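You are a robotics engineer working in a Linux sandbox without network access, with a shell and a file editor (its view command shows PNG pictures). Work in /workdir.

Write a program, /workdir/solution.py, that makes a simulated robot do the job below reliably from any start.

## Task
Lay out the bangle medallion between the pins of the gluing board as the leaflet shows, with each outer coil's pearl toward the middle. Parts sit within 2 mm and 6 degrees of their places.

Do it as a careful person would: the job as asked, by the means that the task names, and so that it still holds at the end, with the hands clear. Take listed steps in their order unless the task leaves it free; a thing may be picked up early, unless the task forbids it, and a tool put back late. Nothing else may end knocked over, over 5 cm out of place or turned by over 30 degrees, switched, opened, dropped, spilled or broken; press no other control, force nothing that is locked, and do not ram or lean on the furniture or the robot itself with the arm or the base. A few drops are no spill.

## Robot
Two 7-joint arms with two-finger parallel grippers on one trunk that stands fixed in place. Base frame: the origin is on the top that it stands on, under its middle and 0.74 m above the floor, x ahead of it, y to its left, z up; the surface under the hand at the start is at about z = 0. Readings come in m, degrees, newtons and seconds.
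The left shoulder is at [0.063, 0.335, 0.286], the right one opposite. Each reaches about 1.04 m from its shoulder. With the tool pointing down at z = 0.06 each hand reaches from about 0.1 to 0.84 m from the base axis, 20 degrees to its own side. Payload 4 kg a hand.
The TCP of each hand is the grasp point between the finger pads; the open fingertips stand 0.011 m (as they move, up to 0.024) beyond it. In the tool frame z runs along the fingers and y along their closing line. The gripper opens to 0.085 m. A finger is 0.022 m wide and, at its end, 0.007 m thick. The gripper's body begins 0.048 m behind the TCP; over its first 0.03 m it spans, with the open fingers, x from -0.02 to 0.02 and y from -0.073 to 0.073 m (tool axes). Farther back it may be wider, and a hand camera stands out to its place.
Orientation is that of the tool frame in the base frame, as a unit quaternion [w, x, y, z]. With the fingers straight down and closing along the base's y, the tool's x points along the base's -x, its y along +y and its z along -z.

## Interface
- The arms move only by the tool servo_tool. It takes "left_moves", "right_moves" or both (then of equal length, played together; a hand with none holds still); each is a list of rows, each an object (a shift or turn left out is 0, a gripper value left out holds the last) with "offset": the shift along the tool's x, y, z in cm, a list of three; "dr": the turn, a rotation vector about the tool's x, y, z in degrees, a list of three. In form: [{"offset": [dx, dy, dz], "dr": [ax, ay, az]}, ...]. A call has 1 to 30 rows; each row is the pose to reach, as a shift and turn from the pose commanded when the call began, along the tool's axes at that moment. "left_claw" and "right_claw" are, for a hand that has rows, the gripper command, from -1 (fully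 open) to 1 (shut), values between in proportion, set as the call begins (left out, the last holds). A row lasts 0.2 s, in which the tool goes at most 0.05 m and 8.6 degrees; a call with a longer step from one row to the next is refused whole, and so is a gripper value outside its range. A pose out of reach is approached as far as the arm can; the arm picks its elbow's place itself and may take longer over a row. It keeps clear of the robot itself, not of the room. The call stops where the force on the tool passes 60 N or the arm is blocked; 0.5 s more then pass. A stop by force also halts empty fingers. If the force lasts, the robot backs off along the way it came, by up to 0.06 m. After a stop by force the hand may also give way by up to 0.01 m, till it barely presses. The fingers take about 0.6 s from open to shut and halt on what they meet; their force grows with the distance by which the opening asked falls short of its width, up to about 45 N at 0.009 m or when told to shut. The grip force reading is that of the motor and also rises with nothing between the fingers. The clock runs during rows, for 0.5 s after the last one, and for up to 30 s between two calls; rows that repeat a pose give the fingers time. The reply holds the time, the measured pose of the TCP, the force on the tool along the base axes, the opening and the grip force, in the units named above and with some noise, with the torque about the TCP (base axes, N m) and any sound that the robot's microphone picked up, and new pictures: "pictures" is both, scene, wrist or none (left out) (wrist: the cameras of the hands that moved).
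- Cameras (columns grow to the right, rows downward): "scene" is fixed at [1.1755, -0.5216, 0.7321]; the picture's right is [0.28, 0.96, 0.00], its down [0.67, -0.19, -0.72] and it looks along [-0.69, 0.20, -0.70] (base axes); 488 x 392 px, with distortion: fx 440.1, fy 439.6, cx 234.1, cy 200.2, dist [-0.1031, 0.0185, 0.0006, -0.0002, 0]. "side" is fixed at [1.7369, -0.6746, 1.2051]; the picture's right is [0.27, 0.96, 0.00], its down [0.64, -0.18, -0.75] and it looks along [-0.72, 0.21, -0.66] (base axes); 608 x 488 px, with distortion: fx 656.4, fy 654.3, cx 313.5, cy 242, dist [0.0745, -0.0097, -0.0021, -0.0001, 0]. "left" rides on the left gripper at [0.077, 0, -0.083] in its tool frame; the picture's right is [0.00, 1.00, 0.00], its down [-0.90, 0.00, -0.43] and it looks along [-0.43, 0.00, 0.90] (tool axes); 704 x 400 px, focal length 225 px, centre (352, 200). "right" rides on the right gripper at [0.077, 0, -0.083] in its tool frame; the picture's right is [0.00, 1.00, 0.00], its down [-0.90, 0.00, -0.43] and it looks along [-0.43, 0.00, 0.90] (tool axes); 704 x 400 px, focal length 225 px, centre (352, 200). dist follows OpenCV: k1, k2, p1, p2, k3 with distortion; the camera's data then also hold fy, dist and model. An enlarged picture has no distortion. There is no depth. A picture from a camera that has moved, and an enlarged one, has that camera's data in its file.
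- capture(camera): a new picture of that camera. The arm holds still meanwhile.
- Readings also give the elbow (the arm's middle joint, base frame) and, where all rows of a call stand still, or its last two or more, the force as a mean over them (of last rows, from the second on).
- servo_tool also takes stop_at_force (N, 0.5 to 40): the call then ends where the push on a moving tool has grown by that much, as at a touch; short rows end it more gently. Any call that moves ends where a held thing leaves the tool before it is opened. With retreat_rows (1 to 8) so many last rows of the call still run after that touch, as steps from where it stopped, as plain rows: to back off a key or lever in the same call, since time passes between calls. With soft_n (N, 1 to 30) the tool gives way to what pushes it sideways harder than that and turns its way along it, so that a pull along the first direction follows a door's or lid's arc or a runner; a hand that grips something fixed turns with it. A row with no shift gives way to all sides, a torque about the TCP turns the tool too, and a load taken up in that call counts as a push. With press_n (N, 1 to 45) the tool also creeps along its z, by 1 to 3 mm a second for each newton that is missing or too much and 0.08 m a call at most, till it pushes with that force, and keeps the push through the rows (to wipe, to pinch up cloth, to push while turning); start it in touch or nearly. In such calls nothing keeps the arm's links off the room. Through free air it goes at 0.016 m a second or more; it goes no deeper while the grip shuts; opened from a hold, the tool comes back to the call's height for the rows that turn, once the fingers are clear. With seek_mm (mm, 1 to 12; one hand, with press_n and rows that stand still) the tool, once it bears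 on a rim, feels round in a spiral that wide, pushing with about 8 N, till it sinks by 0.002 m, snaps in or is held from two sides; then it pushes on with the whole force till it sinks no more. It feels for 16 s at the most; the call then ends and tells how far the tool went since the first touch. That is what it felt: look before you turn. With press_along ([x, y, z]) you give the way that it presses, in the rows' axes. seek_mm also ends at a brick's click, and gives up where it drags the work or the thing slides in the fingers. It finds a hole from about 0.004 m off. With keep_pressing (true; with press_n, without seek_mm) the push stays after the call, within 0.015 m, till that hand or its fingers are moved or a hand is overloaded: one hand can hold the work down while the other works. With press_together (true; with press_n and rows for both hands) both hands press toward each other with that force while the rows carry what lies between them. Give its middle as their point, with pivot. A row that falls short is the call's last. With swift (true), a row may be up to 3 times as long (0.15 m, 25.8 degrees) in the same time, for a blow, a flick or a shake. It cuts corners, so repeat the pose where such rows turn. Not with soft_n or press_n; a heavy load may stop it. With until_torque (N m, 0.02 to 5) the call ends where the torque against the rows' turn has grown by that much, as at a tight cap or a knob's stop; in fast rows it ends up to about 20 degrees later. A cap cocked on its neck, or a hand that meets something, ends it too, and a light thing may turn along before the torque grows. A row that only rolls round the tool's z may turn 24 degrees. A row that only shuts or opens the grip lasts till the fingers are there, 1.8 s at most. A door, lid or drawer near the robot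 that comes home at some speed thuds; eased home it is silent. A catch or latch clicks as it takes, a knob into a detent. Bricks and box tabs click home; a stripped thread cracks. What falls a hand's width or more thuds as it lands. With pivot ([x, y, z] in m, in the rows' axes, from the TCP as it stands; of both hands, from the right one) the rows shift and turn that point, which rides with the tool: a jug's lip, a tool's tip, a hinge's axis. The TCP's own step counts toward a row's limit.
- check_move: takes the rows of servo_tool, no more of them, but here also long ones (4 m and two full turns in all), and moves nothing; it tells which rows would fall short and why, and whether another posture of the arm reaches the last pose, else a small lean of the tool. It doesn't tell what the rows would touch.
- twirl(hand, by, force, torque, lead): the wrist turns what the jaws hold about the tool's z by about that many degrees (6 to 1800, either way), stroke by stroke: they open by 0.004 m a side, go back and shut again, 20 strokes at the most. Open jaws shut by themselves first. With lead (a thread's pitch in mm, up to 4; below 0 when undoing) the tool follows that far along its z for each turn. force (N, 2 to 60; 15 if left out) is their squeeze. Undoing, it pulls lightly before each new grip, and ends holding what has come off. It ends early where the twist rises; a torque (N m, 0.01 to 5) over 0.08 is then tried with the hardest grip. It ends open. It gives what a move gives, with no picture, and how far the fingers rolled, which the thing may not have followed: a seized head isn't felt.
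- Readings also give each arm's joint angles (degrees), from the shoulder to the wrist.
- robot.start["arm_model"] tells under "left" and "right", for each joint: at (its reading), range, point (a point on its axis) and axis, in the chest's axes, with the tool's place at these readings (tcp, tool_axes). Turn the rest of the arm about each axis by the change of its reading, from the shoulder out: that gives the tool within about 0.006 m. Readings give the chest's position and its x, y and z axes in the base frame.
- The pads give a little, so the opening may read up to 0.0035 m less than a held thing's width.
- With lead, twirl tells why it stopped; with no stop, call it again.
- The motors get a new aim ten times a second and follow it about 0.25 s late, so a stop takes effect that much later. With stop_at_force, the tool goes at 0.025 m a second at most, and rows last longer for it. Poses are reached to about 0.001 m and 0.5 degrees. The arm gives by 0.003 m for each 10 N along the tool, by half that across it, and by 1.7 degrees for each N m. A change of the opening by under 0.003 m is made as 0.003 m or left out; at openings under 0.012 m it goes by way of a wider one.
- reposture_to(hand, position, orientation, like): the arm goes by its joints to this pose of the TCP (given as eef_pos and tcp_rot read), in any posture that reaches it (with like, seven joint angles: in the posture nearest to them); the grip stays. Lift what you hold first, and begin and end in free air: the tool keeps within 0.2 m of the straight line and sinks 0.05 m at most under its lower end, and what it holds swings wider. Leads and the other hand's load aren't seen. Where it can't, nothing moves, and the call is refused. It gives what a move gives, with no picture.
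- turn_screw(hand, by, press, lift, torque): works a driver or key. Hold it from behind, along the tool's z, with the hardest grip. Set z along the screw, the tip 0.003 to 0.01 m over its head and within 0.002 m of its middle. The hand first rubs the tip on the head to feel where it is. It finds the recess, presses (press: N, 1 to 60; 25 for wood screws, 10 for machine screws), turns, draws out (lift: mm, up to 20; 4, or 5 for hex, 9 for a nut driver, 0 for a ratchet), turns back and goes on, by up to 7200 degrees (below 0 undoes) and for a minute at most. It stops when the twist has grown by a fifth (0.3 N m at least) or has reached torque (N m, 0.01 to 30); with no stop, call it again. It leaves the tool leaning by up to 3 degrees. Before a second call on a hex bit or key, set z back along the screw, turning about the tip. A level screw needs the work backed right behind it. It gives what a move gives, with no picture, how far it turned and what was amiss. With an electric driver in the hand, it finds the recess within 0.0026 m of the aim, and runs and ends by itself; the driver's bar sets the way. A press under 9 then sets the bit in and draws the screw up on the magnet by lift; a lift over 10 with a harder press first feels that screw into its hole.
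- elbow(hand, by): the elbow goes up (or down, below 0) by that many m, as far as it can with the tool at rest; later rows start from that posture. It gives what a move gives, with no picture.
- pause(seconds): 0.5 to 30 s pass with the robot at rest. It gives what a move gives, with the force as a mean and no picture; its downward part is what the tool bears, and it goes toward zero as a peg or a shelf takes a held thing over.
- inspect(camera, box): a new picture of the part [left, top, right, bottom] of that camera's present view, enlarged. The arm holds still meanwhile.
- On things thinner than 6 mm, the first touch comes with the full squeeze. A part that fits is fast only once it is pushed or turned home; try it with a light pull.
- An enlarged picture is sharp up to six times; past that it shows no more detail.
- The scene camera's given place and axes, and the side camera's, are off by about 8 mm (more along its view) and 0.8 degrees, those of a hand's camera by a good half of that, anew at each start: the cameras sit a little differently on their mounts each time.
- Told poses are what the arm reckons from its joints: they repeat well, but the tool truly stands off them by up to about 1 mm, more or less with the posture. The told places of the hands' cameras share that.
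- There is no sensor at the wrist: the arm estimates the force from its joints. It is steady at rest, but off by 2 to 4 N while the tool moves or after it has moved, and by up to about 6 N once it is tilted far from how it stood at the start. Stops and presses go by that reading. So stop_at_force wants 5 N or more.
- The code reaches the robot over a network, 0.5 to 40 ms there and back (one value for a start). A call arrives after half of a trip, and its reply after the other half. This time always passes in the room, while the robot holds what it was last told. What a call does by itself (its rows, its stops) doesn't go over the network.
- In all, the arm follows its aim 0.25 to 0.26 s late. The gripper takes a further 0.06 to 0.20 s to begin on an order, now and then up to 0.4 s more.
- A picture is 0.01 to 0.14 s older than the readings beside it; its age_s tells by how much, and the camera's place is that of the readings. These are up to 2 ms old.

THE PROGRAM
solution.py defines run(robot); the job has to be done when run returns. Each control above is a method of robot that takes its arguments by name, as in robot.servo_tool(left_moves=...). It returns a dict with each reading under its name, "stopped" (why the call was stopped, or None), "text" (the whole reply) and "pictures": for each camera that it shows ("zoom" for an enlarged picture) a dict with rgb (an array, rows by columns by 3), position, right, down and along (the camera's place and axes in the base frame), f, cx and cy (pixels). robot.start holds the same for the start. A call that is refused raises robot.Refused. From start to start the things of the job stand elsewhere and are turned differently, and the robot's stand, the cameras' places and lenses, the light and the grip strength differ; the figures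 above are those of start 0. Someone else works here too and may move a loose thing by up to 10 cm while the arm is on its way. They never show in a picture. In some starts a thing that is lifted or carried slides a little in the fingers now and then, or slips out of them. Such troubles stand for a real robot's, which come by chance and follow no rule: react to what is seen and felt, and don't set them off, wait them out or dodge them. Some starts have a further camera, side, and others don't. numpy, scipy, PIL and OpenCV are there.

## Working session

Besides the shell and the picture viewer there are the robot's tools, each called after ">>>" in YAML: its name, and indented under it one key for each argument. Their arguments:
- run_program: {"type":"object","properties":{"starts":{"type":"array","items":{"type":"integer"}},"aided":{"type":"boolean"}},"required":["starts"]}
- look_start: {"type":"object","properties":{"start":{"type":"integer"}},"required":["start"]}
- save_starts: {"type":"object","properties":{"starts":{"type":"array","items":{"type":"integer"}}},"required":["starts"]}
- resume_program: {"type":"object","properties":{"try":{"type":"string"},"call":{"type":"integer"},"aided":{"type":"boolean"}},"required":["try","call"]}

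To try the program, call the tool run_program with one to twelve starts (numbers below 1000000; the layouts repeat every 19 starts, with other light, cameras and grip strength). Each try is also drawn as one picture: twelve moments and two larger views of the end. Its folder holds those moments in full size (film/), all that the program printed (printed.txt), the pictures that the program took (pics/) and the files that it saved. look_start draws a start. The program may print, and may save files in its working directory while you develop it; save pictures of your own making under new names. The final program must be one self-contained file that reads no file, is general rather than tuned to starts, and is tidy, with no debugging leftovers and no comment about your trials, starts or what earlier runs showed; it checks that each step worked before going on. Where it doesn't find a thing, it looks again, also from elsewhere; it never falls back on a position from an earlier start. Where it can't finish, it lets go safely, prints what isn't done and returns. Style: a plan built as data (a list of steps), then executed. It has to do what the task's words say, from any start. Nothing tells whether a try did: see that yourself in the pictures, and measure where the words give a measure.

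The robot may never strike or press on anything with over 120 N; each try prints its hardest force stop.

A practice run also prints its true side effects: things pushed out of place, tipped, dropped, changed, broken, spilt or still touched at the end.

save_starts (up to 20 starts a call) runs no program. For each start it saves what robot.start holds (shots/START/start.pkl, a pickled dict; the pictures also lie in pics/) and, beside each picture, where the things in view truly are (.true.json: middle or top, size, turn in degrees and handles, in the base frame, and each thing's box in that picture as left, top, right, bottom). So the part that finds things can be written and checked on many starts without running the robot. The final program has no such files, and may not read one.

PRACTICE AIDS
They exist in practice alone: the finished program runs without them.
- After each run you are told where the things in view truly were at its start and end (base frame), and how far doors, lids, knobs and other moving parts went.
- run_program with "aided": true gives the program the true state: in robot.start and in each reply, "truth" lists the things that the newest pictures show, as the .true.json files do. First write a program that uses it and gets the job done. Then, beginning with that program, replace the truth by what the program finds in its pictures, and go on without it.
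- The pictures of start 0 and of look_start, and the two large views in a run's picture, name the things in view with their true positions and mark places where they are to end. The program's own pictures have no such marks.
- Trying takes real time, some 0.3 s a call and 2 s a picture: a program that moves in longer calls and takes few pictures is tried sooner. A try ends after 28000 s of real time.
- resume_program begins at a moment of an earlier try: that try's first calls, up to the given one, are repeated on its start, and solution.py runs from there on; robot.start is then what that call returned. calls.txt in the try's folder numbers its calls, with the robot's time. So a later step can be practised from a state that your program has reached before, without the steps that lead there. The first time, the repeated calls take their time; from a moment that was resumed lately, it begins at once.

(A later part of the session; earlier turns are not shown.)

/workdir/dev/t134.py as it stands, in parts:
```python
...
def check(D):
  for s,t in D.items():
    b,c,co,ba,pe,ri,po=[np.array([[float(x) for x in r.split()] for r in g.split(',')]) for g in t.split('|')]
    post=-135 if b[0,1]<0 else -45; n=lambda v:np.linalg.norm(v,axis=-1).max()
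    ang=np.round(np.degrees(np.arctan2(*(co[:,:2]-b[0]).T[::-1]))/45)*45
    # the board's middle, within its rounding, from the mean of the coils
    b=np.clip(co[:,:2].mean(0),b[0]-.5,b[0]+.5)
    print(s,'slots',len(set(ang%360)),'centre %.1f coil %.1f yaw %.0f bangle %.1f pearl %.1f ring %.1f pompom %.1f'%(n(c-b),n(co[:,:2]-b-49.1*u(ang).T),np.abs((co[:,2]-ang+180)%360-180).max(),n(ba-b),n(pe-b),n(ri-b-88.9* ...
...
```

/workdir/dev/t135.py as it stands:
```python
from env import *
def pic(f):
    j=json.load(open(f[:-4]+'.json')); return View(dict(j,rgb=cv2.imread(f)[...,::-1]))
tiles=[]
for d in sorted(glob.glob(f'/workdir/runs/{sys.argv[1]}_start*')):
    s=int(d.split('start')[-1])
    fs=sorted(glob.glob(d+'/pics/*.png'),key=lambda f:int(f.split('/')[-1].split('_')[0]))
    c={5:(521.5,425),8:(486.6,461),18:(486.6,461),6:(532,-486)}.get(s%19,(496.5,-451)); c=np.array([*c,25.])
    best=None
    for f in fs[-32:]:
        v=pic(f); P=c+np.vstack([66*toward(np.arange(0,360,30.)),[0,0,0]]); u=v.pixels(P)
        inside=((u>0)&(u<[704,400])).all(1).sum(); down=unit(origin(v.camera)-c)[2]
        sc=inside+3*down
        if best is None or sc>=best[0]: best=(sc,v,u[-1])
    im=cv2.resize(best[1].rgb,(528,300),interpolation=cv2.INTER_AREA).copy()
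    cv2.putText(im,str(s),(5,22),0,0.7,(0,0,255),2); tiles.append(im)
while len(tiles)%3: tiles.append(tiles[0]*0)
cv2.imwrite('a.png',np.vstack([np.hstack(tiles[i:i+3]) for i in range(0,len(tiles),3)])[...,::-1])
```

>>> run_program:
  starts: [193,212,179,180,181,182,183,184,185,186,187,190]

```text
start 193: the program ran to its end; ended at 601 s after 582 calls; force stops 0; side effects: none; picture: runs/075_start193/film.png
truly, at the start (base frame, m): pink centre piece middle [0.46, -0.265, 0.006], turned 142.0 degrees; pearl coil middle [0.683, -0.399, 0.005], turned -59.0 degrees; pearl coil middle [0.717, -0.478, 0.005], turned -163.0 degrees; pearl coil middle [0.608, -0.502, 0.005], turned -153.0 degrees; pearl coil middle [0.651, -0.467, 0.005], turned -60.0 degrees; pearl coil middle [0.571, -0.575, 0.005], turned 91.0 degrees; pearl coil middle [0.683, -0.597, 0.005], turned -111.0 degrees; pearl coil middle [0.528, -0.621, 0.005], turned 153.0 degrees; pearl coil middle [0.658, -0.654, 0.005], turned 32.0 degrees; thin bangle middle [0.384, -0.176, 0.018], turned 135.0 degrees; thin bangle middle [0.315, -0.246, 0.018], turned 135.0 degrees; thin bangle middle [0.246, -0.315, 0.018], turned 135.0 degrees; loose pearl middle [0.413, -0.347, 0.017], turned 132.0 degrees; hanging ring middle [0.341, -0.418, 0.004], turned 139.0 degrees; tight pompom middle [0.581, -0.293, 0.017], turned -172.0 degrees; medallion leaflet middle [0.291, -0.598, 0.133], turned 133.0 degrees
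truly, at the end (base frame, m): pink centre piece middle [0.497, -0.451, 0.024], turned 120.0 degrees; pearl coil middle [0.546, -0.452, 0.023], turned 0.0 degrees; pearl coil middle [0.531, -0.417, 0.023], turned 45.0 degrees; pearl coil middle [0.496, -0.501, 0.023], turned -89.0 degrees; pearl coil middle [0.532, -0.485, 0.023], turned -43.0 degrees; pearl coil middle [0.461, -0.486, 0.023], turned -137.0 degrees; pearl coil middle [0.462, -0.416, 0.023], turned 134.0 degrees; pearl coil middle [0.497, -0.403, 0.023], turned 89.0 degrees; pearl coil middle [0.448, -0.451, 0.023], turned 180.0 degrees; thin bangle middle [0.497, -0.451, 0.028], turned 90.0 degrees; thin bangle middle [0.497, -0.452, 0.021], turned 99.0 degrees; thin bangle middle [0.497, -0.452, 0.024], turned 99.0 degrees; loose pearl middle [0.496, -0.451, 0.024], turned 119.0 degrees; hanging ring middle [0.434, -0.515, 0.022], turned 145.0 degrees; tight pompom middle [0.557, -0.391, 0.035], turned -157.0 degrees; gluing board middle [0.496, -0.451, 0.016], turned 135.0 degrees
bangle 1: it doesn't lie on its seat yet.
bangle 3: it doesn't lie on its seat yet.
pearl: it doesn't lie on its seat yet.
hanging ring: it doesn't lie on its seat yet.
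The medallion is laid out.

start 212: the program ran to its end; ended at 579 s after 576 calls; force stops 0; side effects: none; picture: runs/075_start212/film.png
truly, at the start (base frame, m): pink centre piece middle [0.46, -0.265, 0.006], turned 142.0 degrees; pearl coil middle [0.683, -0.399, 0.005], turned -58.0 degrees; pearl coil middle [0.717, -0.478, 0.005], turned -163.0 degrees; pearl coil middle [0.608, -0.501, 0.005], turned -153.0 degrees; pearl coil middle [0.652, -0.467, 0.005], turned -60.0 degrees; pearl coil middle [0.571, -0.574, 0.005], turned 91.0 degrees; pearl coil middle [0.683, -0.597, 0.005], turned -111.0 degrees; pearl coil middle [0.528, -0.621, 0.005], turned 153.0 degrees; pearl coil middle [0.658, -0.653, 0.005], turned 32.0 degrees; thin bangle middle [0.384, -0.176, 0.018], turned 135.0 degrees; thin bangle middle [0.315, -0.245, 0.018], turned 135.0 degrees; thin bangle middle [0.246, -0.315, 0.018], turned 135.0 degrees; hanging ring middle [0.341, -0.418, 0.004], turned 139.0 degrees; tight pompom middle [0.581, -0.293, 0.017], turned -172.0 degrees; medallion leaflet middle [0.291, -0.598, 0.133], turned 133.0 degrees; gluing board middle [0.497, -0.451, 0.016], turned 135.0 degrees
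truly, at the end (base frame, m): pink centre piece middle [0.497, -0.452, 0.024], turned 119.0 degrees; pearl coil middle [0.546, -0.45, 0.023], turned -1.0 degrees; pearl coil middle [0.531, -0.416, 0.023], turned 43.0 degrees; pearl coil middle [0.496, -0.5, 0.023], turned -89.0 degrees; pearl coil middle [0.531, -0.486, 0.023], turned -41.0 degrees; pearl coil middle [0.462, -0.486, 0.023], turned -137.0 degrees; pearl coil middle [0.462, -0.416, 0.023], turned 133.0 degrees; pearl coil middle [0.497, -0.402, 0.023], turned 91.0 degrees; pearl coil middle [0.448, -0.45, 0.023], turned 180.0 degrees; thin bangle middle [0.497, -0.451, 0.027], turned 92.0 degrees; thin bangle middle [0.497, -0.451, 0.021], turned 102.0 degrees; thin bangle middle [0.496, -0.452, 0.024], turned 113.0 degrees; loose pearl middle [0.497, -0.452, 0.024], turned 124.0 degrees; hanging ring middle [0.434, -0.514, 0.022], turned 124.0 degrees; tight pompom middle [0.557, -0.39, 0.035], turned 164.0 degrees; gluing board middle [0.497, -0.451, 0.016], turned 135.0 degrees
coil 3: it doesn't lie on its seat yet.
bangle 1: it doesn't lie on its seat yet.
pompom: it doesn't lie on its seat yet.
The medallion is laid out.

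start 179: the program ran to its end; ended at 557 s after 531 calls; force stops 0; side effects: none; picture: runs/075_start179/film.png
truly, at the start (base frame, m): pink centre piece middle [0.268, 0.479, 0.006], turned -44.0 degrees; pearl coil middle [0.509, 0.628, 0.005], turned 32.0 degrees; pearl coil middle [0.631, 0.688, 0.005], turned -110.0 degrees; pearl coil middle [0.544, 0.562, 0.005], turned -41.0 degrees; pearl coil middle [0.58, 0.602, 0.005], turned 79.0 degrees; pearl coil middle [0.591, 0.526, 0.005], turned 164.0 degrees; pearl coil middle [0.674, 0.616, 0.005], turned 13.0 degrees; pearl coil middle [0.692, 0.46, 0.005], turned -135.0 degrees; pearl coil middle [0.662, 0.532, 0.005], turned 133.0 degrees; thin bangle middle [0.257, 0.343, 0.018], turned -137.0 degrees; thin bangle middle [0.324, 0.271, 0.018], turned -137.0 degrees; thin bangle middle [0.391, 0.2, 0.018], turned -137.0 degrees; loose pearl middle [0.415, 0.348, 0.017], turned -127.0 degrees; hanging ring middle [0.377, 0.608, 0.004], turned 164.0 degrees; tight pompom middle [0.46, 0.278, 0.017], turned 56.0 degrees; pearl stand middle [0.415, 0.348, 0.007], turned -127.0 degrees
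truly, at the end (base frame, m): pink centre piece middle [0.487, 0.46, 0.024], turned -57.0 degrees; pearl coil middle [0.486, 0.51, 0.023], turned 90.0 degrees; pearl coil middle [0.486, 0.412, 0.023], turned -90.0 degrees; pearl coil middle [0.535, 0.46, 0.023], turned 0.0 degrees; pearl coil middle [0.521, 0.496, 0.023], turned 49.0 degrees; pearl coil middle [0.521, 0.426, 0.023], turned -47.0 degrees; pearl coil middle [0.452, 0.427, 0.023], turned -135.0 degrees; pearl coil middle [0.437, 0.461, 0.023], turned 179.0 degrees; pearl coil middle [0.452, 0.495, 0.023], turned 134.0 degrees; thin bangle middle [0.487, 0.462, 0.024], turned -99.0 degrees; thin bangle middle [0.486, 0.46, 0.021], turned -106.0 degrees; thin bangle middle [0.487, 0.46, 0.027], turned -100.0 degrees; loose pearl middle [0.486, 0.461, 0.024], turned -112.0 degrees; hanging ring middle [0.549, 0.398, 0.022], turned 171.0 degrees; tight pompom middle [0.426, 0.522, 0.035], turned 94.0 degrees; gluing board middle [0.486, 0.461, 0.016], turned -135.0 degrees
bangle 1: it doesn't lie on its seat yet.
hanging ring: the fingers can't get at it.
The medallion is laid out.

start 180: the program ran to its end; ended at 691 s after 599 calls; force stops 0; side effects: none; picture: runs/075_start180/film.png
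truly, at the start (base frame, m): pink centre piece middle [0.471, -0.237, 0.006], turned 37.0 degrees; pearl coil middle [0.711, -0.434, 0.005], turned -64.0 degrees; pearl coil middle [0.686, -0.504, 0.005], turned 141.0 degrees; pearl coil middle [0.619, -0.512, 0.005], turned -134.0 degrees; pearl coil middle [0.653, -0.556, 0.005], turned -34.0 degrees; pearl coil middle [0.565, -0.556, 0.005], turned 80.0 degrees; pearl coil middle [0.623, -0.604, 0.005], turned -85.0 degrees; pearl coil middle [0.488, -0.629, 0.005], turned 146.0 degrees; pearl coil middle [0.589, -0.697, 0.005], turned 4.0 degrees; thin bangle middle [0.391, -0.175, 0.018], turned 136.0 degrees; thin bangle middle [0.323, -0.246, 0.018], turned 136.0 degrees; thin bangle middle [0.255, -0.316, 0.018], turned 136.0 degrees; loose pearl middle [0.39, -0.29, 0.017], turned 123.0 degrees; hanging ring middle [0.179, -0.383, 0.004], turned -114.0 degrees; tight pompom middle [0.364, -0.393, 0.017], turned 126.0 degrees; medallion leaflet middle [0.278, -0.674, 0.133], turned 128.0 degrees
truly, at the end (base frame, m): pink centre piece middle [0.496, -0.451, 0.024], turned 8.0 degrees; pearl coil middle [0.531, -0.416, 0.023], turned 42.0 degrees; pearl coil middle [0.545, -0.451, 0.023], turned 1.0 degrees; pearl coil middle [0.496, -0.5, 0.023], turned -89.0 degrees; pearl coil middle [0.531, -0.485, 0.023], turned -47.0 degrees; pearl coil middle [0.462, -0.485, 0.023], turned -136.0 degrees; pearl coil middle [0.462, -0.416, 0.023], turned 134.0 degrees; pearl coil middle [0.497, -0.402, 0.023], turned 90.0 degrees; pearl coil middle [0.447, -0.45, 0.023], turned -179.0 degrees; thin bangle middle [0.496, -0.451, 0.027], turned 99.0 degrees; thin bangle middle [0.496, -0.45, 0.021], turned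 101.0 degrees; thin bangle middle [0.496, -0.45, 0.024], turned 116.0 degrees; loose pearl middle [0.497, -0.451, 0.024], turned 96.0 degrees; hanging ring middle [0.433, -0.513, 0.022], turned -123.0 degrees; tight pompom middle [0.557, -0.39, 0.035], turned 133.0 degrees; gluing board middle [0.497, -0.451, 0.016], turned 135.0 degrees
coil 1: it is no longer where it was.
bangle 1: it doesn't lie on its seat yet.
bangle 2: it doesn't lie on its seat yet.
pearl: it doesn't lie on its seat yet.
The medallion is laid out.

start 181: the program ran to its end; ended at 685 s after 606 calls; force stops 0; side effects: none; picture: runs/075_start181/film.png
truly, at the start (base frame, m): pink centre piece middle [0.558, -0.229, 0.006], turned -35.0 degrees; pearl coil middle [0.692, -0.42, 0.005], turned -40.0 degrees; pearl coil middle [0.729, -0.579, 0.005], turned -172.0 degrees; pearl coil middle [0.659, -0.467, 0.005], turned -168.0 degrees; pearl coil middle [0.623, -0.519, 0.005], turned -18.0 degrees; pearl coil middle [0.556, -0.554, 0.005], turned 67.0 degrees; pearl coil middle [0.609, -0.603, 0.005], turned -81.0 degrees; pearl coil middle [0.527, -0.612, 0.005], turned 138.0 degrees; pearl coil middle [0.563, -0.663, 0.005], turned -21.0 degrees; thin bangle middle [0.419, -0.197, 0.018], turned 136.0 degrees; thin bangle middle [0.351, -0.268, 0.018], turned 136.0 degrees; thin bangle middle [0.283, -0.338, 0.018], turned 136.0 degrees; loose pearl middle [0.45, -0.282, 0.017], turned 114.0 degrees; hanging ring middle [0.233, -0.26, 0.004], turned 72.0 degrees; tight pompom middle [0.332, -0.439, 0.017], turned 86.0 degrees; gluing board middle [0.497, -0.451, 0.016], turned 135.0 degrees
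truly, at the end (base frame, m): pink centre piece middle [0.497, -0.451, 0.024], turned -57.0 degrees; pearl coil middle [0.546, -0.451, 0.023], turned 1.0 degrees; pearl coil middle [0.448, -0.451, 0.023], turned 180.0 degrees; pearl coil middle [0.531, -0.486, 0.023], turned -44.0 degrees; pearl coil middle [0.497, -0.5, 0.023], turned -87.0 degrees; pearl coil middle [0.461, -0.416, 0.023], turned 135.0 degrees; pearl coil middle [0.531, -0.416, 0.023], turned 45.0 degrees; pearl coil middle [0.462, -0.485, 0.023], turned -137.0 degrees; pearl coil middle [0.496, -0.402, 0.023], turned 93.0 degrees; thin bangle middle [0.496, -0.451, 0.027], turned 100.0 degrees; thin bangle middle [0.497, -0.45, 0.021], turned 106.0 degrees; thin bangle middle [0.496, -0.45, 0.024], turned 150.0 degrees; loose pearl middle [0.496, -0.45, 0.024], turned 87.0 degrees; hanging ring middle [0.434, -0.514, 0.022], turned 42.0 degrees; tight pompom middle [0.557, -0.39, 0.035], turned 101.0 degrees; gluing board middle [0.497, -0.451, 0.016], turned 135.0 degrees
coil 2: it doesn't lie on its seat yet.
coil 4: it doesn't lie on its seat yet.
bangle 1: it doesn't lie on its seat yet.
pearl: it doesn't lie on its seat yet.
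The medallion is laid out.

start 182: the program ran to its end; ended at 599 s after 564 calls; force stops 0; side effects: none; picture: runs/075_start182/film.png
truly, at the start (base frame, m): pink centre piece middle [0.527, -0.203, 0.006], turned 21.0 degrees; pearl coil middle [0.656, -0.368, 0.005], turned -49.0 degrees; pearl coil middle [0.729, -0.577, 0.005], turned 153.0 degrees; pearl coil middle [0.61, -0.5, 0.005], turned -151.0 degrees; pearl coil middle [0.667, -0.471, 0.005], turned -59.0 degrees; pearl coil middle [0.559, -0.562, 0.005], turned 82.0 degrees; pearl coil middle [0.635, -0.59, 0.005], turned -71.0 degrees; pearl coil middle [0.522, -0.622, 0.005], turned 154.0 degrees; pearl coil middle [0.56, -0.666, 0.005], turned 21.0 degrees; thin bangle middle [0.395, -0.19, 0.018], turned 138.0 degrees; thin bangle middle [0.33, -0.263, 0.018], turned 138.0 degrees; thin bangle middle [0.264, -0.336, 0.018], turned 138.0 degrees; loose pearl middle [0.405, -0.292, 0.017], turned 162.0 degrees; hanging ring middle [0.368, -0.37, 0.004], turned 143.0 degrees; tight pompom middle [0.326, -0.426, 0.017], turned -29.0 degrees; medallion leaflet middle [0.307, -0.685, 0.133], turned 149.0 degrees
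truly, at the end (base frame, m): pink centre piece middle [0.496, -0.45, 0.024], turned -18.0 degrees; pearl coil middle [0.545, -0.451, 0.023], turned 2.0 degrees; pearl coil middle [0.447, -0.451, 0.023], turned 180.0 degrees; pearl coil middle [0.496, -0.5, 0.023], turned -91.0 degrees; pearl coil middle [0.531, -0.485, 0.023], turned -43.0 degrees; pearl coil middle [0.461, -0.486, 0.023], turned -136.0 degrees; pearl coil middle [0.531, -0.417, 0.023], turned 44.0 degrees; pearl coil middle [0.496, -0.402, 0.023], turned 89.0 degrees; pearl coil middle [0.462, -0.417, 0.024], turned 134.0 degrees; thin bangle middle [0.497, -0.45, 0.027], turned 102.0 degrees; thin bangle middle [0.496, -0.452, 0.021], turned 107.0 degrees; thin bangle middle [0.496, -0.452, 0.024], turned 107.0 degrees; loose pearl middle [0.497, -0.451, 0.024], turned 134.0 degrees; hanging ring middle [0.433, -0.514, 0.022], turned 166.0 degrees; tight pompom middle [0.557, -0.39, 0.035], turned -14.0 degrees; gluing board middle [0.496, -0.451, 0.016], turned 135.0 degrees
bangle 3: it doesn't lie on its seat yet.
pearl: it doesn't lie on its seat yet.
The medallion is laid out.

start 183: the program ran to its end; ended at 701 s after 631 calls; force stops 0; side effects: none; picture: runs/075_start183/film.png
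truly, at the start (base frame, m): pink centre piece middle [0.517, -0.244, 0.006], turned 138.0 degrees; pearl coil middle [0.686, -0.434, 0.005], turned -24.0 degrees; pearl coil middle [0.731, -0.476, 0.005], turned 153.0 degrees; pearl coil middle [0.605, -0.515, 0.005], turned -144.0 degrees; pearl coil middle [0.699, -0.522, 0.005], turned 1.0 degrees; pearl coil middle [0.559, -0.551, 0.005], turned 72.0 degrees; pearl coil middle [0.615, -0.609, 0.005], turned -106.0 degrees; pearl coil middle [0.45, -0.641, 0.005], turned 172.0 degrees; pearl coil middle [0.561, -0.703, 0.005], turned 141.0 degrees; thin bangle middle [0.395, -0.183, 0.018], turned 132.0 degrees; thin bangle middle [0.323, -0.249, 0.018], turned 132.0 degrees; thin bangle middle [0.25, -0.315, 0.018], turned 132.0 degrees; loose pearl middle [0.46, -0.31, 0.017], turned 111.0 degrees; hanging ring middle [0.384, -0.328, 0.004], turned 38.0 degrees; tight pompom middle [0.335, -0.531, 0.017], turned 115.0 degrees; gluing board middle [0.497, -0.451, 0.016], turned 135.0 degrees
truly, at the end (base frame, m): pink centre piece middle [0.496, -0.451, 0.024], turned 116.0 degrees; pearl coil middle [0.546, -0.451, 0.023], turned -2.0 degrees; pearl coil middle [0.462, -0.416, 0.023], turned 137.0 degrees; pearl coil middle [0.496, -0.5, 0.023], turned -91.0 degrees; pearl coil middle [0.531, -0.416, 0.023], turned 45.0 degrees; pearl coil middle [0.462, -0.486, 0.023], turned -135.0 degrees; pearl coil middle [0.531, -0.486, 0.023], turned -43.0 degrees; pearl coil middle [0.497, -0.401, 0.023], turned 88.0 degrees; pearl coil middle [0.447, -0.451, 0.023], turned 177.0 degrees; thin bangle middle [0.496, -0.451, 0.027], turned 95.0 degrees; thin bangle middle [0.495, -0.451, 0.021], turned 102.0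 degrees; thin bangle middle [0.497, -0.452, 0.024], turned 110.0 degrees; loose pearl middle [0.497, -0.451, 0.024], turned 90.0 degrees; hanging ring middle [0.434, -0.514, 0.022], turned -23.0 degrees; tight pompom middle [0.557, -0.39, 0.035], turned 146.0 degrees; gluing board middle [0.497, -0.451, 0.016], turned 135.0 degrees
coil 1: it can't be set down as it is held.
bangle 1: it doesn't lie on its seat yet.
bangle 2: it doesn't lie on its seat yet.
pearl: it doesn't lie on its seat yet.
The medallion is laid out.

start 184: the program ran to its end; ended at 646 s after 599 calls; force stops 0; side effects: none; picture: runs/075_start184/film.png
truly, at the start (base frame, m): pink centre piece middle [0.438, -0.264, 0.006], turned -53.0 degrees; pearl coil middle [0.701, -0.418, 0.005], turned -41.0 degrees; pearl coil middle [0.757, -0.529, 0.005], turned 163.0 degrees; pearl coil middle [0.67, -0.485, 0.005], turned -152.0 degrees; pearl coil middle [0.626, -0.516, 0.005], turned -37.0 degrees; pearl coil middle [0.562, -0.559, 0.005], turned 61.0 degrees; pearl coil middle [0.67, -0.581, 0.005], turned -88.0 degrees; pearl coil middle [0.614, -0.618, 0.005], turned 123.0 degrees; pearl coil middle [0.525, -0.664, 0.005], turned 21.0 degrees; thin bangle middle [0.375, -0.196, 0.018], turned 133.0 degrees; thin bangle middle [0.303, -0.263, 0.018], turned 133.0 degrees; thin bangle middle [0.232, -0.33, 0.018], turned 133.0 degrees; loose pearl middle [0.387, -0.344, 0.017], turned 141.0 degrees; hanging ring middle [0.611, -0.302, 0.004], turned 98.0 degrees; tight pompom middle [0.268, -0.422, 0.017], turned 110.0 degrees; gluing board middle [0.497, -0.451, 0.016], turned 135.0 degrees
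truly, at the end (base frame, m): pink centre piece middle [0.497, -0.452, 0.024], turned -76.0 degrees; pearl coil middle [0.546, -0.451, 0.023], turned 2.0 degrees; pearl coil middle [0.447, -0.451, 0.023], turned -180.0 degrees; pearl coil middle [0.531, -0.486, 0.024], turned -43.0 degrees; pearl coil middle [0.497, -0.5, 0.023], turned -88.0 degrees; pearl coil middle [0.461, -0.485, 0.023], turned -137.0 degrees; pearl coil middle [0.531, -0.417, 0.023], turned 47.0 degrees; pearl coil middle [0.496, -0.402, 0.023], turned 92.0 degrees; pearl coil middle [0.462, -0.416, 0.023], turned 135.0 degrees; thin bangle middle [0.497, -0.451, 0.024], turned 96.0 degrees; thin bangle middle [0.495, -0.452, 0.021], turned 101.0 degrees; thin bangle middle [0.496, -0.452, 0.027], turned 119.0 degrees; loose pearl middle [0.497, -0.451, 0.024], turned 126.0 degrees; hanging ring middle [0.434, -0.514, 0.022], turned 60.0 degrees; tight pompom middle [0.556, -0.39, 0.035], turned 135.0 degrees; gluing board middle [0.497, -0.451, 0.016], turned 135.0 degrees
bangle 1: it doesn't lie on its seat yet.
bangle 2: it doesn't lie on its seat yet.
pompom: it doesn't lie on its seat yet.
The medallion is laid out.

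start 185: the program ran to its end; ended at 603 s after 554 calls; force stops 0; side effects: none; picture: runs/075_start185/film.png
truly, at the start (base frame, m): pink centre piece middle [0.478, -0.255, 0.006], turned -59.0 degrees; pearl coil middle [0.705, -0.438, 0.005], turned -35.0 degrees; pearl coil middle [0.685, -0.622, 0.005], turned -158.0 degrees; pearl coil middle [0.619, -0.527, 0.005], turned -145.0 degrees; pearl coil middle [0.705, -0.516, 0.005], turned -29.0 degrees; pearl coil middle [0.565, -0.551, 0.005], turned 79.0 degrees; pearl coil middle [0.637, -0.585, 0.005], turned -84.0 degrees; pearl coil middle [0.488, -0.649, 0.005], turned 121.0 degrees; pearl coil middle [0.418, -0.624, 0.005], turned 21.0 degrees; thin bangle middle [0.342, -0.232, 0.018], turned 139.0 degrees; thin bangle middle [0.277, -0.306, 0.018], turned 139.0 degrees; thin bangle middle [0.213, -0.38, 0.018], turned 139.0 degrees; loose pearl middle [0.445, -0.339, 0.017], turned 135.0 degrees; hanging ring middle [0.37, -0.362, 0.004], turned 43.0 degrees; tight pompom middle [0.325, -0.53, 0.017], turned 144.0 degrees; medallion leaflet middle [0.272, -0.701, 0.133], turned 134.0 degrees
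truly, at the end (base frame, m): pink centre piece middle [0.496, -0.451, 0.024], turned -81.0 degrees; pearl coil middle [0.545, -0.451, 0.023], turned 2.0 degrees; pearl coil middle [0.448, -0.451, 0.023], turned -180.0 degrees; pearl coil middle [0.496, -0.5, 0.023], turned -89.0 degrees; pearl coil middle [0.531, -0.416, 0.023], turned 48.0 degrees; pearl coil middle [0.462, -0.486, 0.023], turned -136.0 degrees; pearl coil middle [0.531, -0.485, 0.023], turned -44.0 degrees; pearl coil middle [0.496, -0.402, 0.023], turned 89.0 degrees; pearl coil middle [0.462, -0.416, 0.023], turned 134.0 degrees; thin bangle middle [0.497, -0.451, 0.024], turned 101.0 degrees; thin bangle middle [0.496, -0.45, 0.021], turned 109.0 degrees; thin bangle middle [0.496, -0.45, 0.027], turned 131.0 degrees; loose pearl middle [0.496, -0.45, 0.024], turned 120.0 degrees; hanging ring middle [0.434, -0.514, 0.022], turned 19.0 degrees; tight pompom middle [0.557, -0.39, 0.035], turned 175.0 degrees; gluing board middle [0.497, -0.451, 0.016], turned 135.0 degrees
coil 6: the fingers closed on nothing.
bangle 1: it doesn't lie on its seat yet.
The medallion is laid out.

start 186: the program ran to its end; ended at 605 s after 558 calls; force stops 0; side effects: none; picture: runs/075_start186/film.png
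truly, at the start (base frame, m): pink centre piece middle [0.473, -0.239, 0.006], turned 173.0 degrees; pearl coil middle [0.662, -0.47, 0.005], turned -61.0 degrees; pearl coil middle [0.741, -0.489, 0.005], turned -166.0 degrees; pearl coil middle [0.626, -0.512, 0.005], turned -122.0 degrees; pearl coil middle [0.718, -0.549, 0.005], turned 6.0 degrees; pearl coil middle [0.575, -0.548, 0.005], turned 84.0 degrees; pearl coil middle [0.647, -0.595, 0.005], turned -110.0 degrees; pearl coil middle [0.526, -0.593, 0.005], turned 118.0 degrees; pearl coil middle [0.589, -0.689, 0.005], turned 28.0 degrees; thin bangle middle [0.373, -0.186, 0.018], turned 138.0 degrees; thin bangle middle [0.307, -0.259, 0.018], turned 138.0 degrees; thin bangle middle [0.241, -0.331, 0.018], turned 138.0 degrees; loose pearl middle [0.417, -0.342, 0.017], turned 131.0 degrees; hanging ring middle [0.31, -0.396, 0.004], turned 135.0 degrees; tight pompom middle [0.219, -0.45, 0.017], turned -161.0 degrees; medallion leaflet middle [0.325, -0.711, 0.133], turned 131.0 degrees
truly, at the end (base frame, m): pink centre piece middle [0.497, -0.451, 0.024], turned 143.0 degrees; pearl coil middle [0.545, -0.451, 0.023], turned 1.0 degrees; pearl coil middle [0.497, -0.402, 0.023], turned 89.0 degrees; pearl coil middle [0.531, -0.485, 0.023], turned -45.0 degrees; pearl coil middle [0.462, -0.417, 0.023], turned 136.0 degrees; pearl coil middle [0.497, -0.5, 0.023], turned -89.0 degrees; pearl coil middle [0.531, -0.416, 0.024], turned 44.0 degrees; pearl coil middle [0.462, -0.486, 0.023], turned -138.0 degrees; pearl coil middle [0.447, -0.45, 0.023], turned 179.0 degrees; thin bangle middle [0.495, -0.452, 0.027], turned 99.0 degrees; thin bangle middle [0.496, -0.451, 0.021], turned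 115.0 degrees; thin bangle middle [0.496, -0.45, 0.024], turned 107.0 degrees; loose pearl middle [0.497, -0.451, 0.024], turned 117.0 degrees; hanging ring middle [0.434, -0.514, 0.022], turned 120.0 degrees; tight pompom middle [0.558, -0.39, 0.035], turned -94.0 degrees; gluing board middle [0.497, -0.451, 0.016], turned 135.0 degrees
bangle 3: it doesn't lie on its seat yet.
The medallion is laid out.

start 187: the program ran to its end; ended at 644 s after 616 calls; force stops 0; side effects: none; picture: runs/075_start187/film.png
truly, at the start (base frame, m): pink centre piece middle [0.507, -0.239, 0.006], turned 144.0 degrees; pearl coil middle [0.7, -0.413, 0.005], turned -72.0 degrees; pearl coil middle [0.74, -0.483, 0.005], turned 176.0 degrees; pearl coil middle [0.63, -0.503, 0.005], turned -142.0 degrees; pearl coil middle [0.685, -0.55, 0.005], turned -27.0 degrees; pearl coil middle [0.584, -0.557, 0.005], turned 48.0 degrees; pearl coil middle [0.636, -0.604, 0.005], turned -100.0 degrees; pearl coil middle [0.497, -0.633, 0.005], turned 159.0 degrees; pearl coil middle [0.56, -0.615, 0.005], turned 21.0 degrees; thin bangle middle [0.385, -0.196, 0.018], turned 131.0 degrees; thin bangle middle [0.311, -0.261, 0.018], turned 131.0 degrees; thin bangle middle [0.238, -0.326, 0.018], turned 131.0 degrees; loose pearl middle [0.375, -0.298, 0.017], turned 136.0 degrees; hanging ring middle [0.401, -0.358, 0.004], turned -160.0 degrees; tight pompom middle [0.422, -0.267, 0.017], turned 41.0 degrees; medallion leaflet middle [0.313, -0.698, 0.133], turned 139.0 degrees
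truly, at the end (base frame, m): pink centre piece middle [0.497, -0.451, 0.024], turned 122.0 degrees; pearl coil middle [0.546, -0.451, 0.023], turned 2.0 degrees; pearl coil middle [0.447, -0.45, 0.023], turned 180.0 degrees; pearl coil middle [0.531, -0.486, 0.023], turned -46.0 degrees; pearl coil middle [0.531, -0.415, 0.023], turned 46.0 degrees; pearl coil middle [0.462, -0.485, 0.023], turned -135.0 degrees; pearl coil middle [0.461, -0.416, 0.023], turned 133.0 degrees; pearl coil middle [0.497, -0.402, 0.023], turned 89.0 degrees; pearl coil middle [0.497, -0.499, 0.024], turned -89.0 degrees; thin bangle middle [0.498, -0.451, 0.024], turned 93.0 degrees; thin bangle middle [0.498, -0.451, 0.021], turned 101.0 degrees; thin bangle middle [0.498, -0.451, 0.027], turned 108.0 degrees; loose pearl middle [0.496, -0.451, 0.024], turned 112.0 degrees; hanging ring middle [0.434, -0.514, 0.022], turned -137.0 degrees; tight pompom middle [0.557, -0.39, 0.035], turned 26.0 degrees; gluing board middle [0.497, -0.451, 0.016], turned 135.0 degrees
coil 5: it doesn't lie on its seat yet.
bangle 1: it doesn't lie on its seat yet.
bangle 3: it doesn't lie on its seat yet.
pearl: it doesn't lie on its seat yet.
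The medallion is laid out.

start 190: the program ran to its end; ended at 559 s after 528 calls; force stops 0; side effects: none; picture: runs/075_start190/film.png
truly, at the start (base frame, m): pink centre piece middle [0.549, -0.249, 0.006], turned -138.0 degrees; pearl coil middle [0.689, -0.446, 0.005], turned -61.0 degrees; pearl coil middle [0.734, -0.521, 0.005], turned 164.0 degrees; pearl coil middle [0.627, -0.505, 0.005], turned -111.0 degrees; pearl coil middle [0.676, -0.568, 0.005], turned -42.0 degrees; pearl coil middle [0.57, -0.546, 0.005], turned 76.0 degrees; pearl coil middle [0.6, -0.595, 0.005], turned -76.0 degrees; pearl coil middle [0.532, -0.61, 0.005], turned 139.0 degrees; pearl coil middle [0.667, -0.643, 0.005], turned 58.0 degrees; thin bangle middle [0.416, -0.162, 0.018], turned 138.0 degrees; thin bangle middle [0.35, -0.234, 0.018], turned 138.0 degrees; thin bangle middle [0.284, -0.306, 0.018], turned 138.0 degrees; loose pearl middle [0.464, -0.318, 0.017], turned 162.0 degrees; hanging ring middle [0.372, -0.367, 0.004], turned 129.0 degrees; tight pompom middle [0.156, -0.417, 0.017], turned -93.0 degrees; medallion leaflet middle [0.321, -0.633, 0.133], turned 134.0 degrees
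truly, at the end (base frame, m): pink centre piece middle [0.497, -0.451, 0.024], turned -159.0 degrees; pearl coil middle [0.545, -0.45, 0.023], turned 1.0 degrees; pearl coil middle [0.462, -0.416, 0.023], turned 134.0 degrees; pearl coil middle [0.531, -0.486, 0.023], turned -44.0 degrees; pearl coil middle [0.497, -0.401, 0.023], turned 94.0 degrees; pearl coil middle [0.462, -0.485, 0.023], turned -136.0 degrees; pearl coil middle [0.531, -0.416, 0.023], turned 49.0 degrees; pearl coil middle [0.497, -0.5, 0.023], turned -91.0 degrees; pearl coil middle [0.448, -0.45, 0.023], turned 180.0 degrees; thin bangle middle [0.497, -0.451, 0.027], turned 101.0 degrees; thin bangle middle [0.497, -0.452, 0.024], turned 107.0 degrees; thin bangle middle [0.497, -0.452, 0.021], turned 130.0 degrees; loose pearl middle [0.497, -0.451, 0.024], turned 147.0 degrees; hanging ring middle [0.434, -0.514, 0.022], turned 106.0 degrees; tight pompom middle [0.556, -0.39, 0.035], turned -48.0 degrees; gluing board middle [0.497, -0.451, 0.016], turned 135.0 degrees
coil 6: it doesn't lie on its seat yet.
coil 8: it doesn't lie on its seat yet.
bangle 2: it doesn't lie on its seat yet.
pompom: it doesn't lie on its seat yet.
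The medallion is laid out.
```

```bash
cd /workdir/dev; cat > t155.py <<'E'
from t134 import check
D={193:"496 -451|497 -451|546 -452 0,531 -417 45,496 -501 -89,532 -485 -43,461 -486 -137,462 -416 134,497 -403 89,448 -451 180|497 -451,497 -452,497 -452|496 -451|434 -515|557 -391",
212:"497 -451|497 -452|546 -450 -1,531 -416 43,496 -500 -89,531 -486 -41,462 -486 -137,462 -416 133,497 -402 91,448 -450 180|497 -451,497 -451,496 -452|497 -452|434 -514|557 -390",
179:"486 461|487 460|486 510 90,486 412 -90,535 460 0,521 496 49,521 426 -47,452 427 -135,437 461 179,452 495 134|487 462,486 460,487 460|486 461|549 398|426 522",
180:"497 -451|496 -451|531 -416 42,545 -451 1,496 -500 -89,531 -485 -47,462 -485 -136,462 -416 134,497 -402 90,447 -450 -179|496 -451,496 -450,496 -450|497 -451|433 -513|557 -390",
181:"497 -451|497 -451|546 -451 1,448 -451 180,531 -486 -44,497 -500 -87,461 -416 135,531 -416 45,462 -485 -137,496 -402 93|496 -451,497 -450,496 -450|496 -450|434 -514|557 -390",
182:"496 -451|496 -450|545 -451 2,447 -451 180,496 -500 -91,531 -485 -43,461 -486 -136,531 -417 44,496 -402 89,462 -417 134|497 -450,496 -452,496 -452|497 -451|433 -514|557 -390",
183:"497 -451|496 -451|546 -451 -2,462 -416 137,496 -500 -91,531 -416 45,462 -486 -135,531 -486 -43,497 -401 88,447 -451 177|496 -451,495 -451,497 -452|497 -451|434 -514|557 -390",
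184:"497 -451|497 -452|546 -451 2,447 -451 -180,531 -486 -43,497 -500 -88,461 -485 -137,531 -417 47,496 -402 92,462 -416 135|497 -451,495 -452,496 -452|497 -451|434 -514|556 -390",
185:"497 -451|496 -451|545 -451 2,448 -451 -180,496 -500 -89,531 -416 48,462 -486 -136,531 -485 -44,496 -402 89,462 -416 134|497 -451,496 -450,496 -450|496 -450|434 -514|557 -390",
186:"497 -451|497 -451|545 -451 1,497 -402 89,531 -485 -45,462 -417 136,497 -500 -89,531 -416 44,462 -486 -138,447 -450 179|495 -452,496 -451,496 -450|497 -451|434 -514|558 -390",
187:"497 -451|497 -451|546 -451 2,447 -450 180,531 -486 -46,531 -415 46,462 -485 -135,461 -416 133,497 -402 89,497 -499 -89|498 -451,498 -451,498 -451|496 -451|434 -514|557 -390",
190:"497 -451|497 -451|545 -450 1,462 -416 134,531 -486 -44,497 -401 94,462 -485 -136,531 -416 49,497 -500 -91,448 -450 180|497 -451,497 -452,497 -452|497 -451|434 -514|556 -390"}
if __name__=='__main__': check(D)
E
python t155.py; python t135.py 075
```

```text
193 slots 8 centre 0.6 coil 1.3 yaw 2 bangle 0.8 pearl 0.6 ring 0.8 pompom 0.2
212 slots 8 centre 1.3 coil 0.9 yaw 4 bangle 1.4 pearl 1.3 ring 0.5 pompom 0.3
179 slots 8 centre 1.2 coil 1.0 yaw 4 bangle 1.4 pearl 0.3 ring 0.1 pompom 0.7
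180 slots 8 centre 0.6 coil 0.7 yaw 3 bangle 0.8 pearl 0.6 ring 0.8 pompom 0.1
181 slots 8 centre 0.5 coil 0.8 yaw 3 bangle 1.0 pearl 1.0 ring 0.4 pompom 0.3
182 slots 8 centre 1.1 coil 0.9 yaw 2 bangle 1.4 pearl 0.9 ring 0.3 pompom 0.7
183 slots 8 centre 0.5 coil 0.9 yaw 3 bangle 1.5 pearl 0.5 ring 0.4 pompom 0.3
184 slots 8 centre 1.1 coil 1.1 yaw 2 bangle 1.8 pearl 0.5 ring 0.4 pompom 1.1
185 slots 8 centre 0.5 coil 0.6 yaw 3 bangle 1.0 pearl 1.0 ring 0.4 pompom 0.3
186 slots 8 centre 0.5 coil 1.0 yaw 3 bangle 1.9 pearl 0.5 ring 0.4 pompom 1.0
187 slots 8 centre 0.7 coil 0.8 yaw 2 bangle 1.6 pearl 0.7 ring 0.7 pompom 0.0
190 slots 8 centre 0.6 coil 0.9 yaw 4 bangle 1.5 pearl 0.6 ring 0.7 pompom 1.2
```

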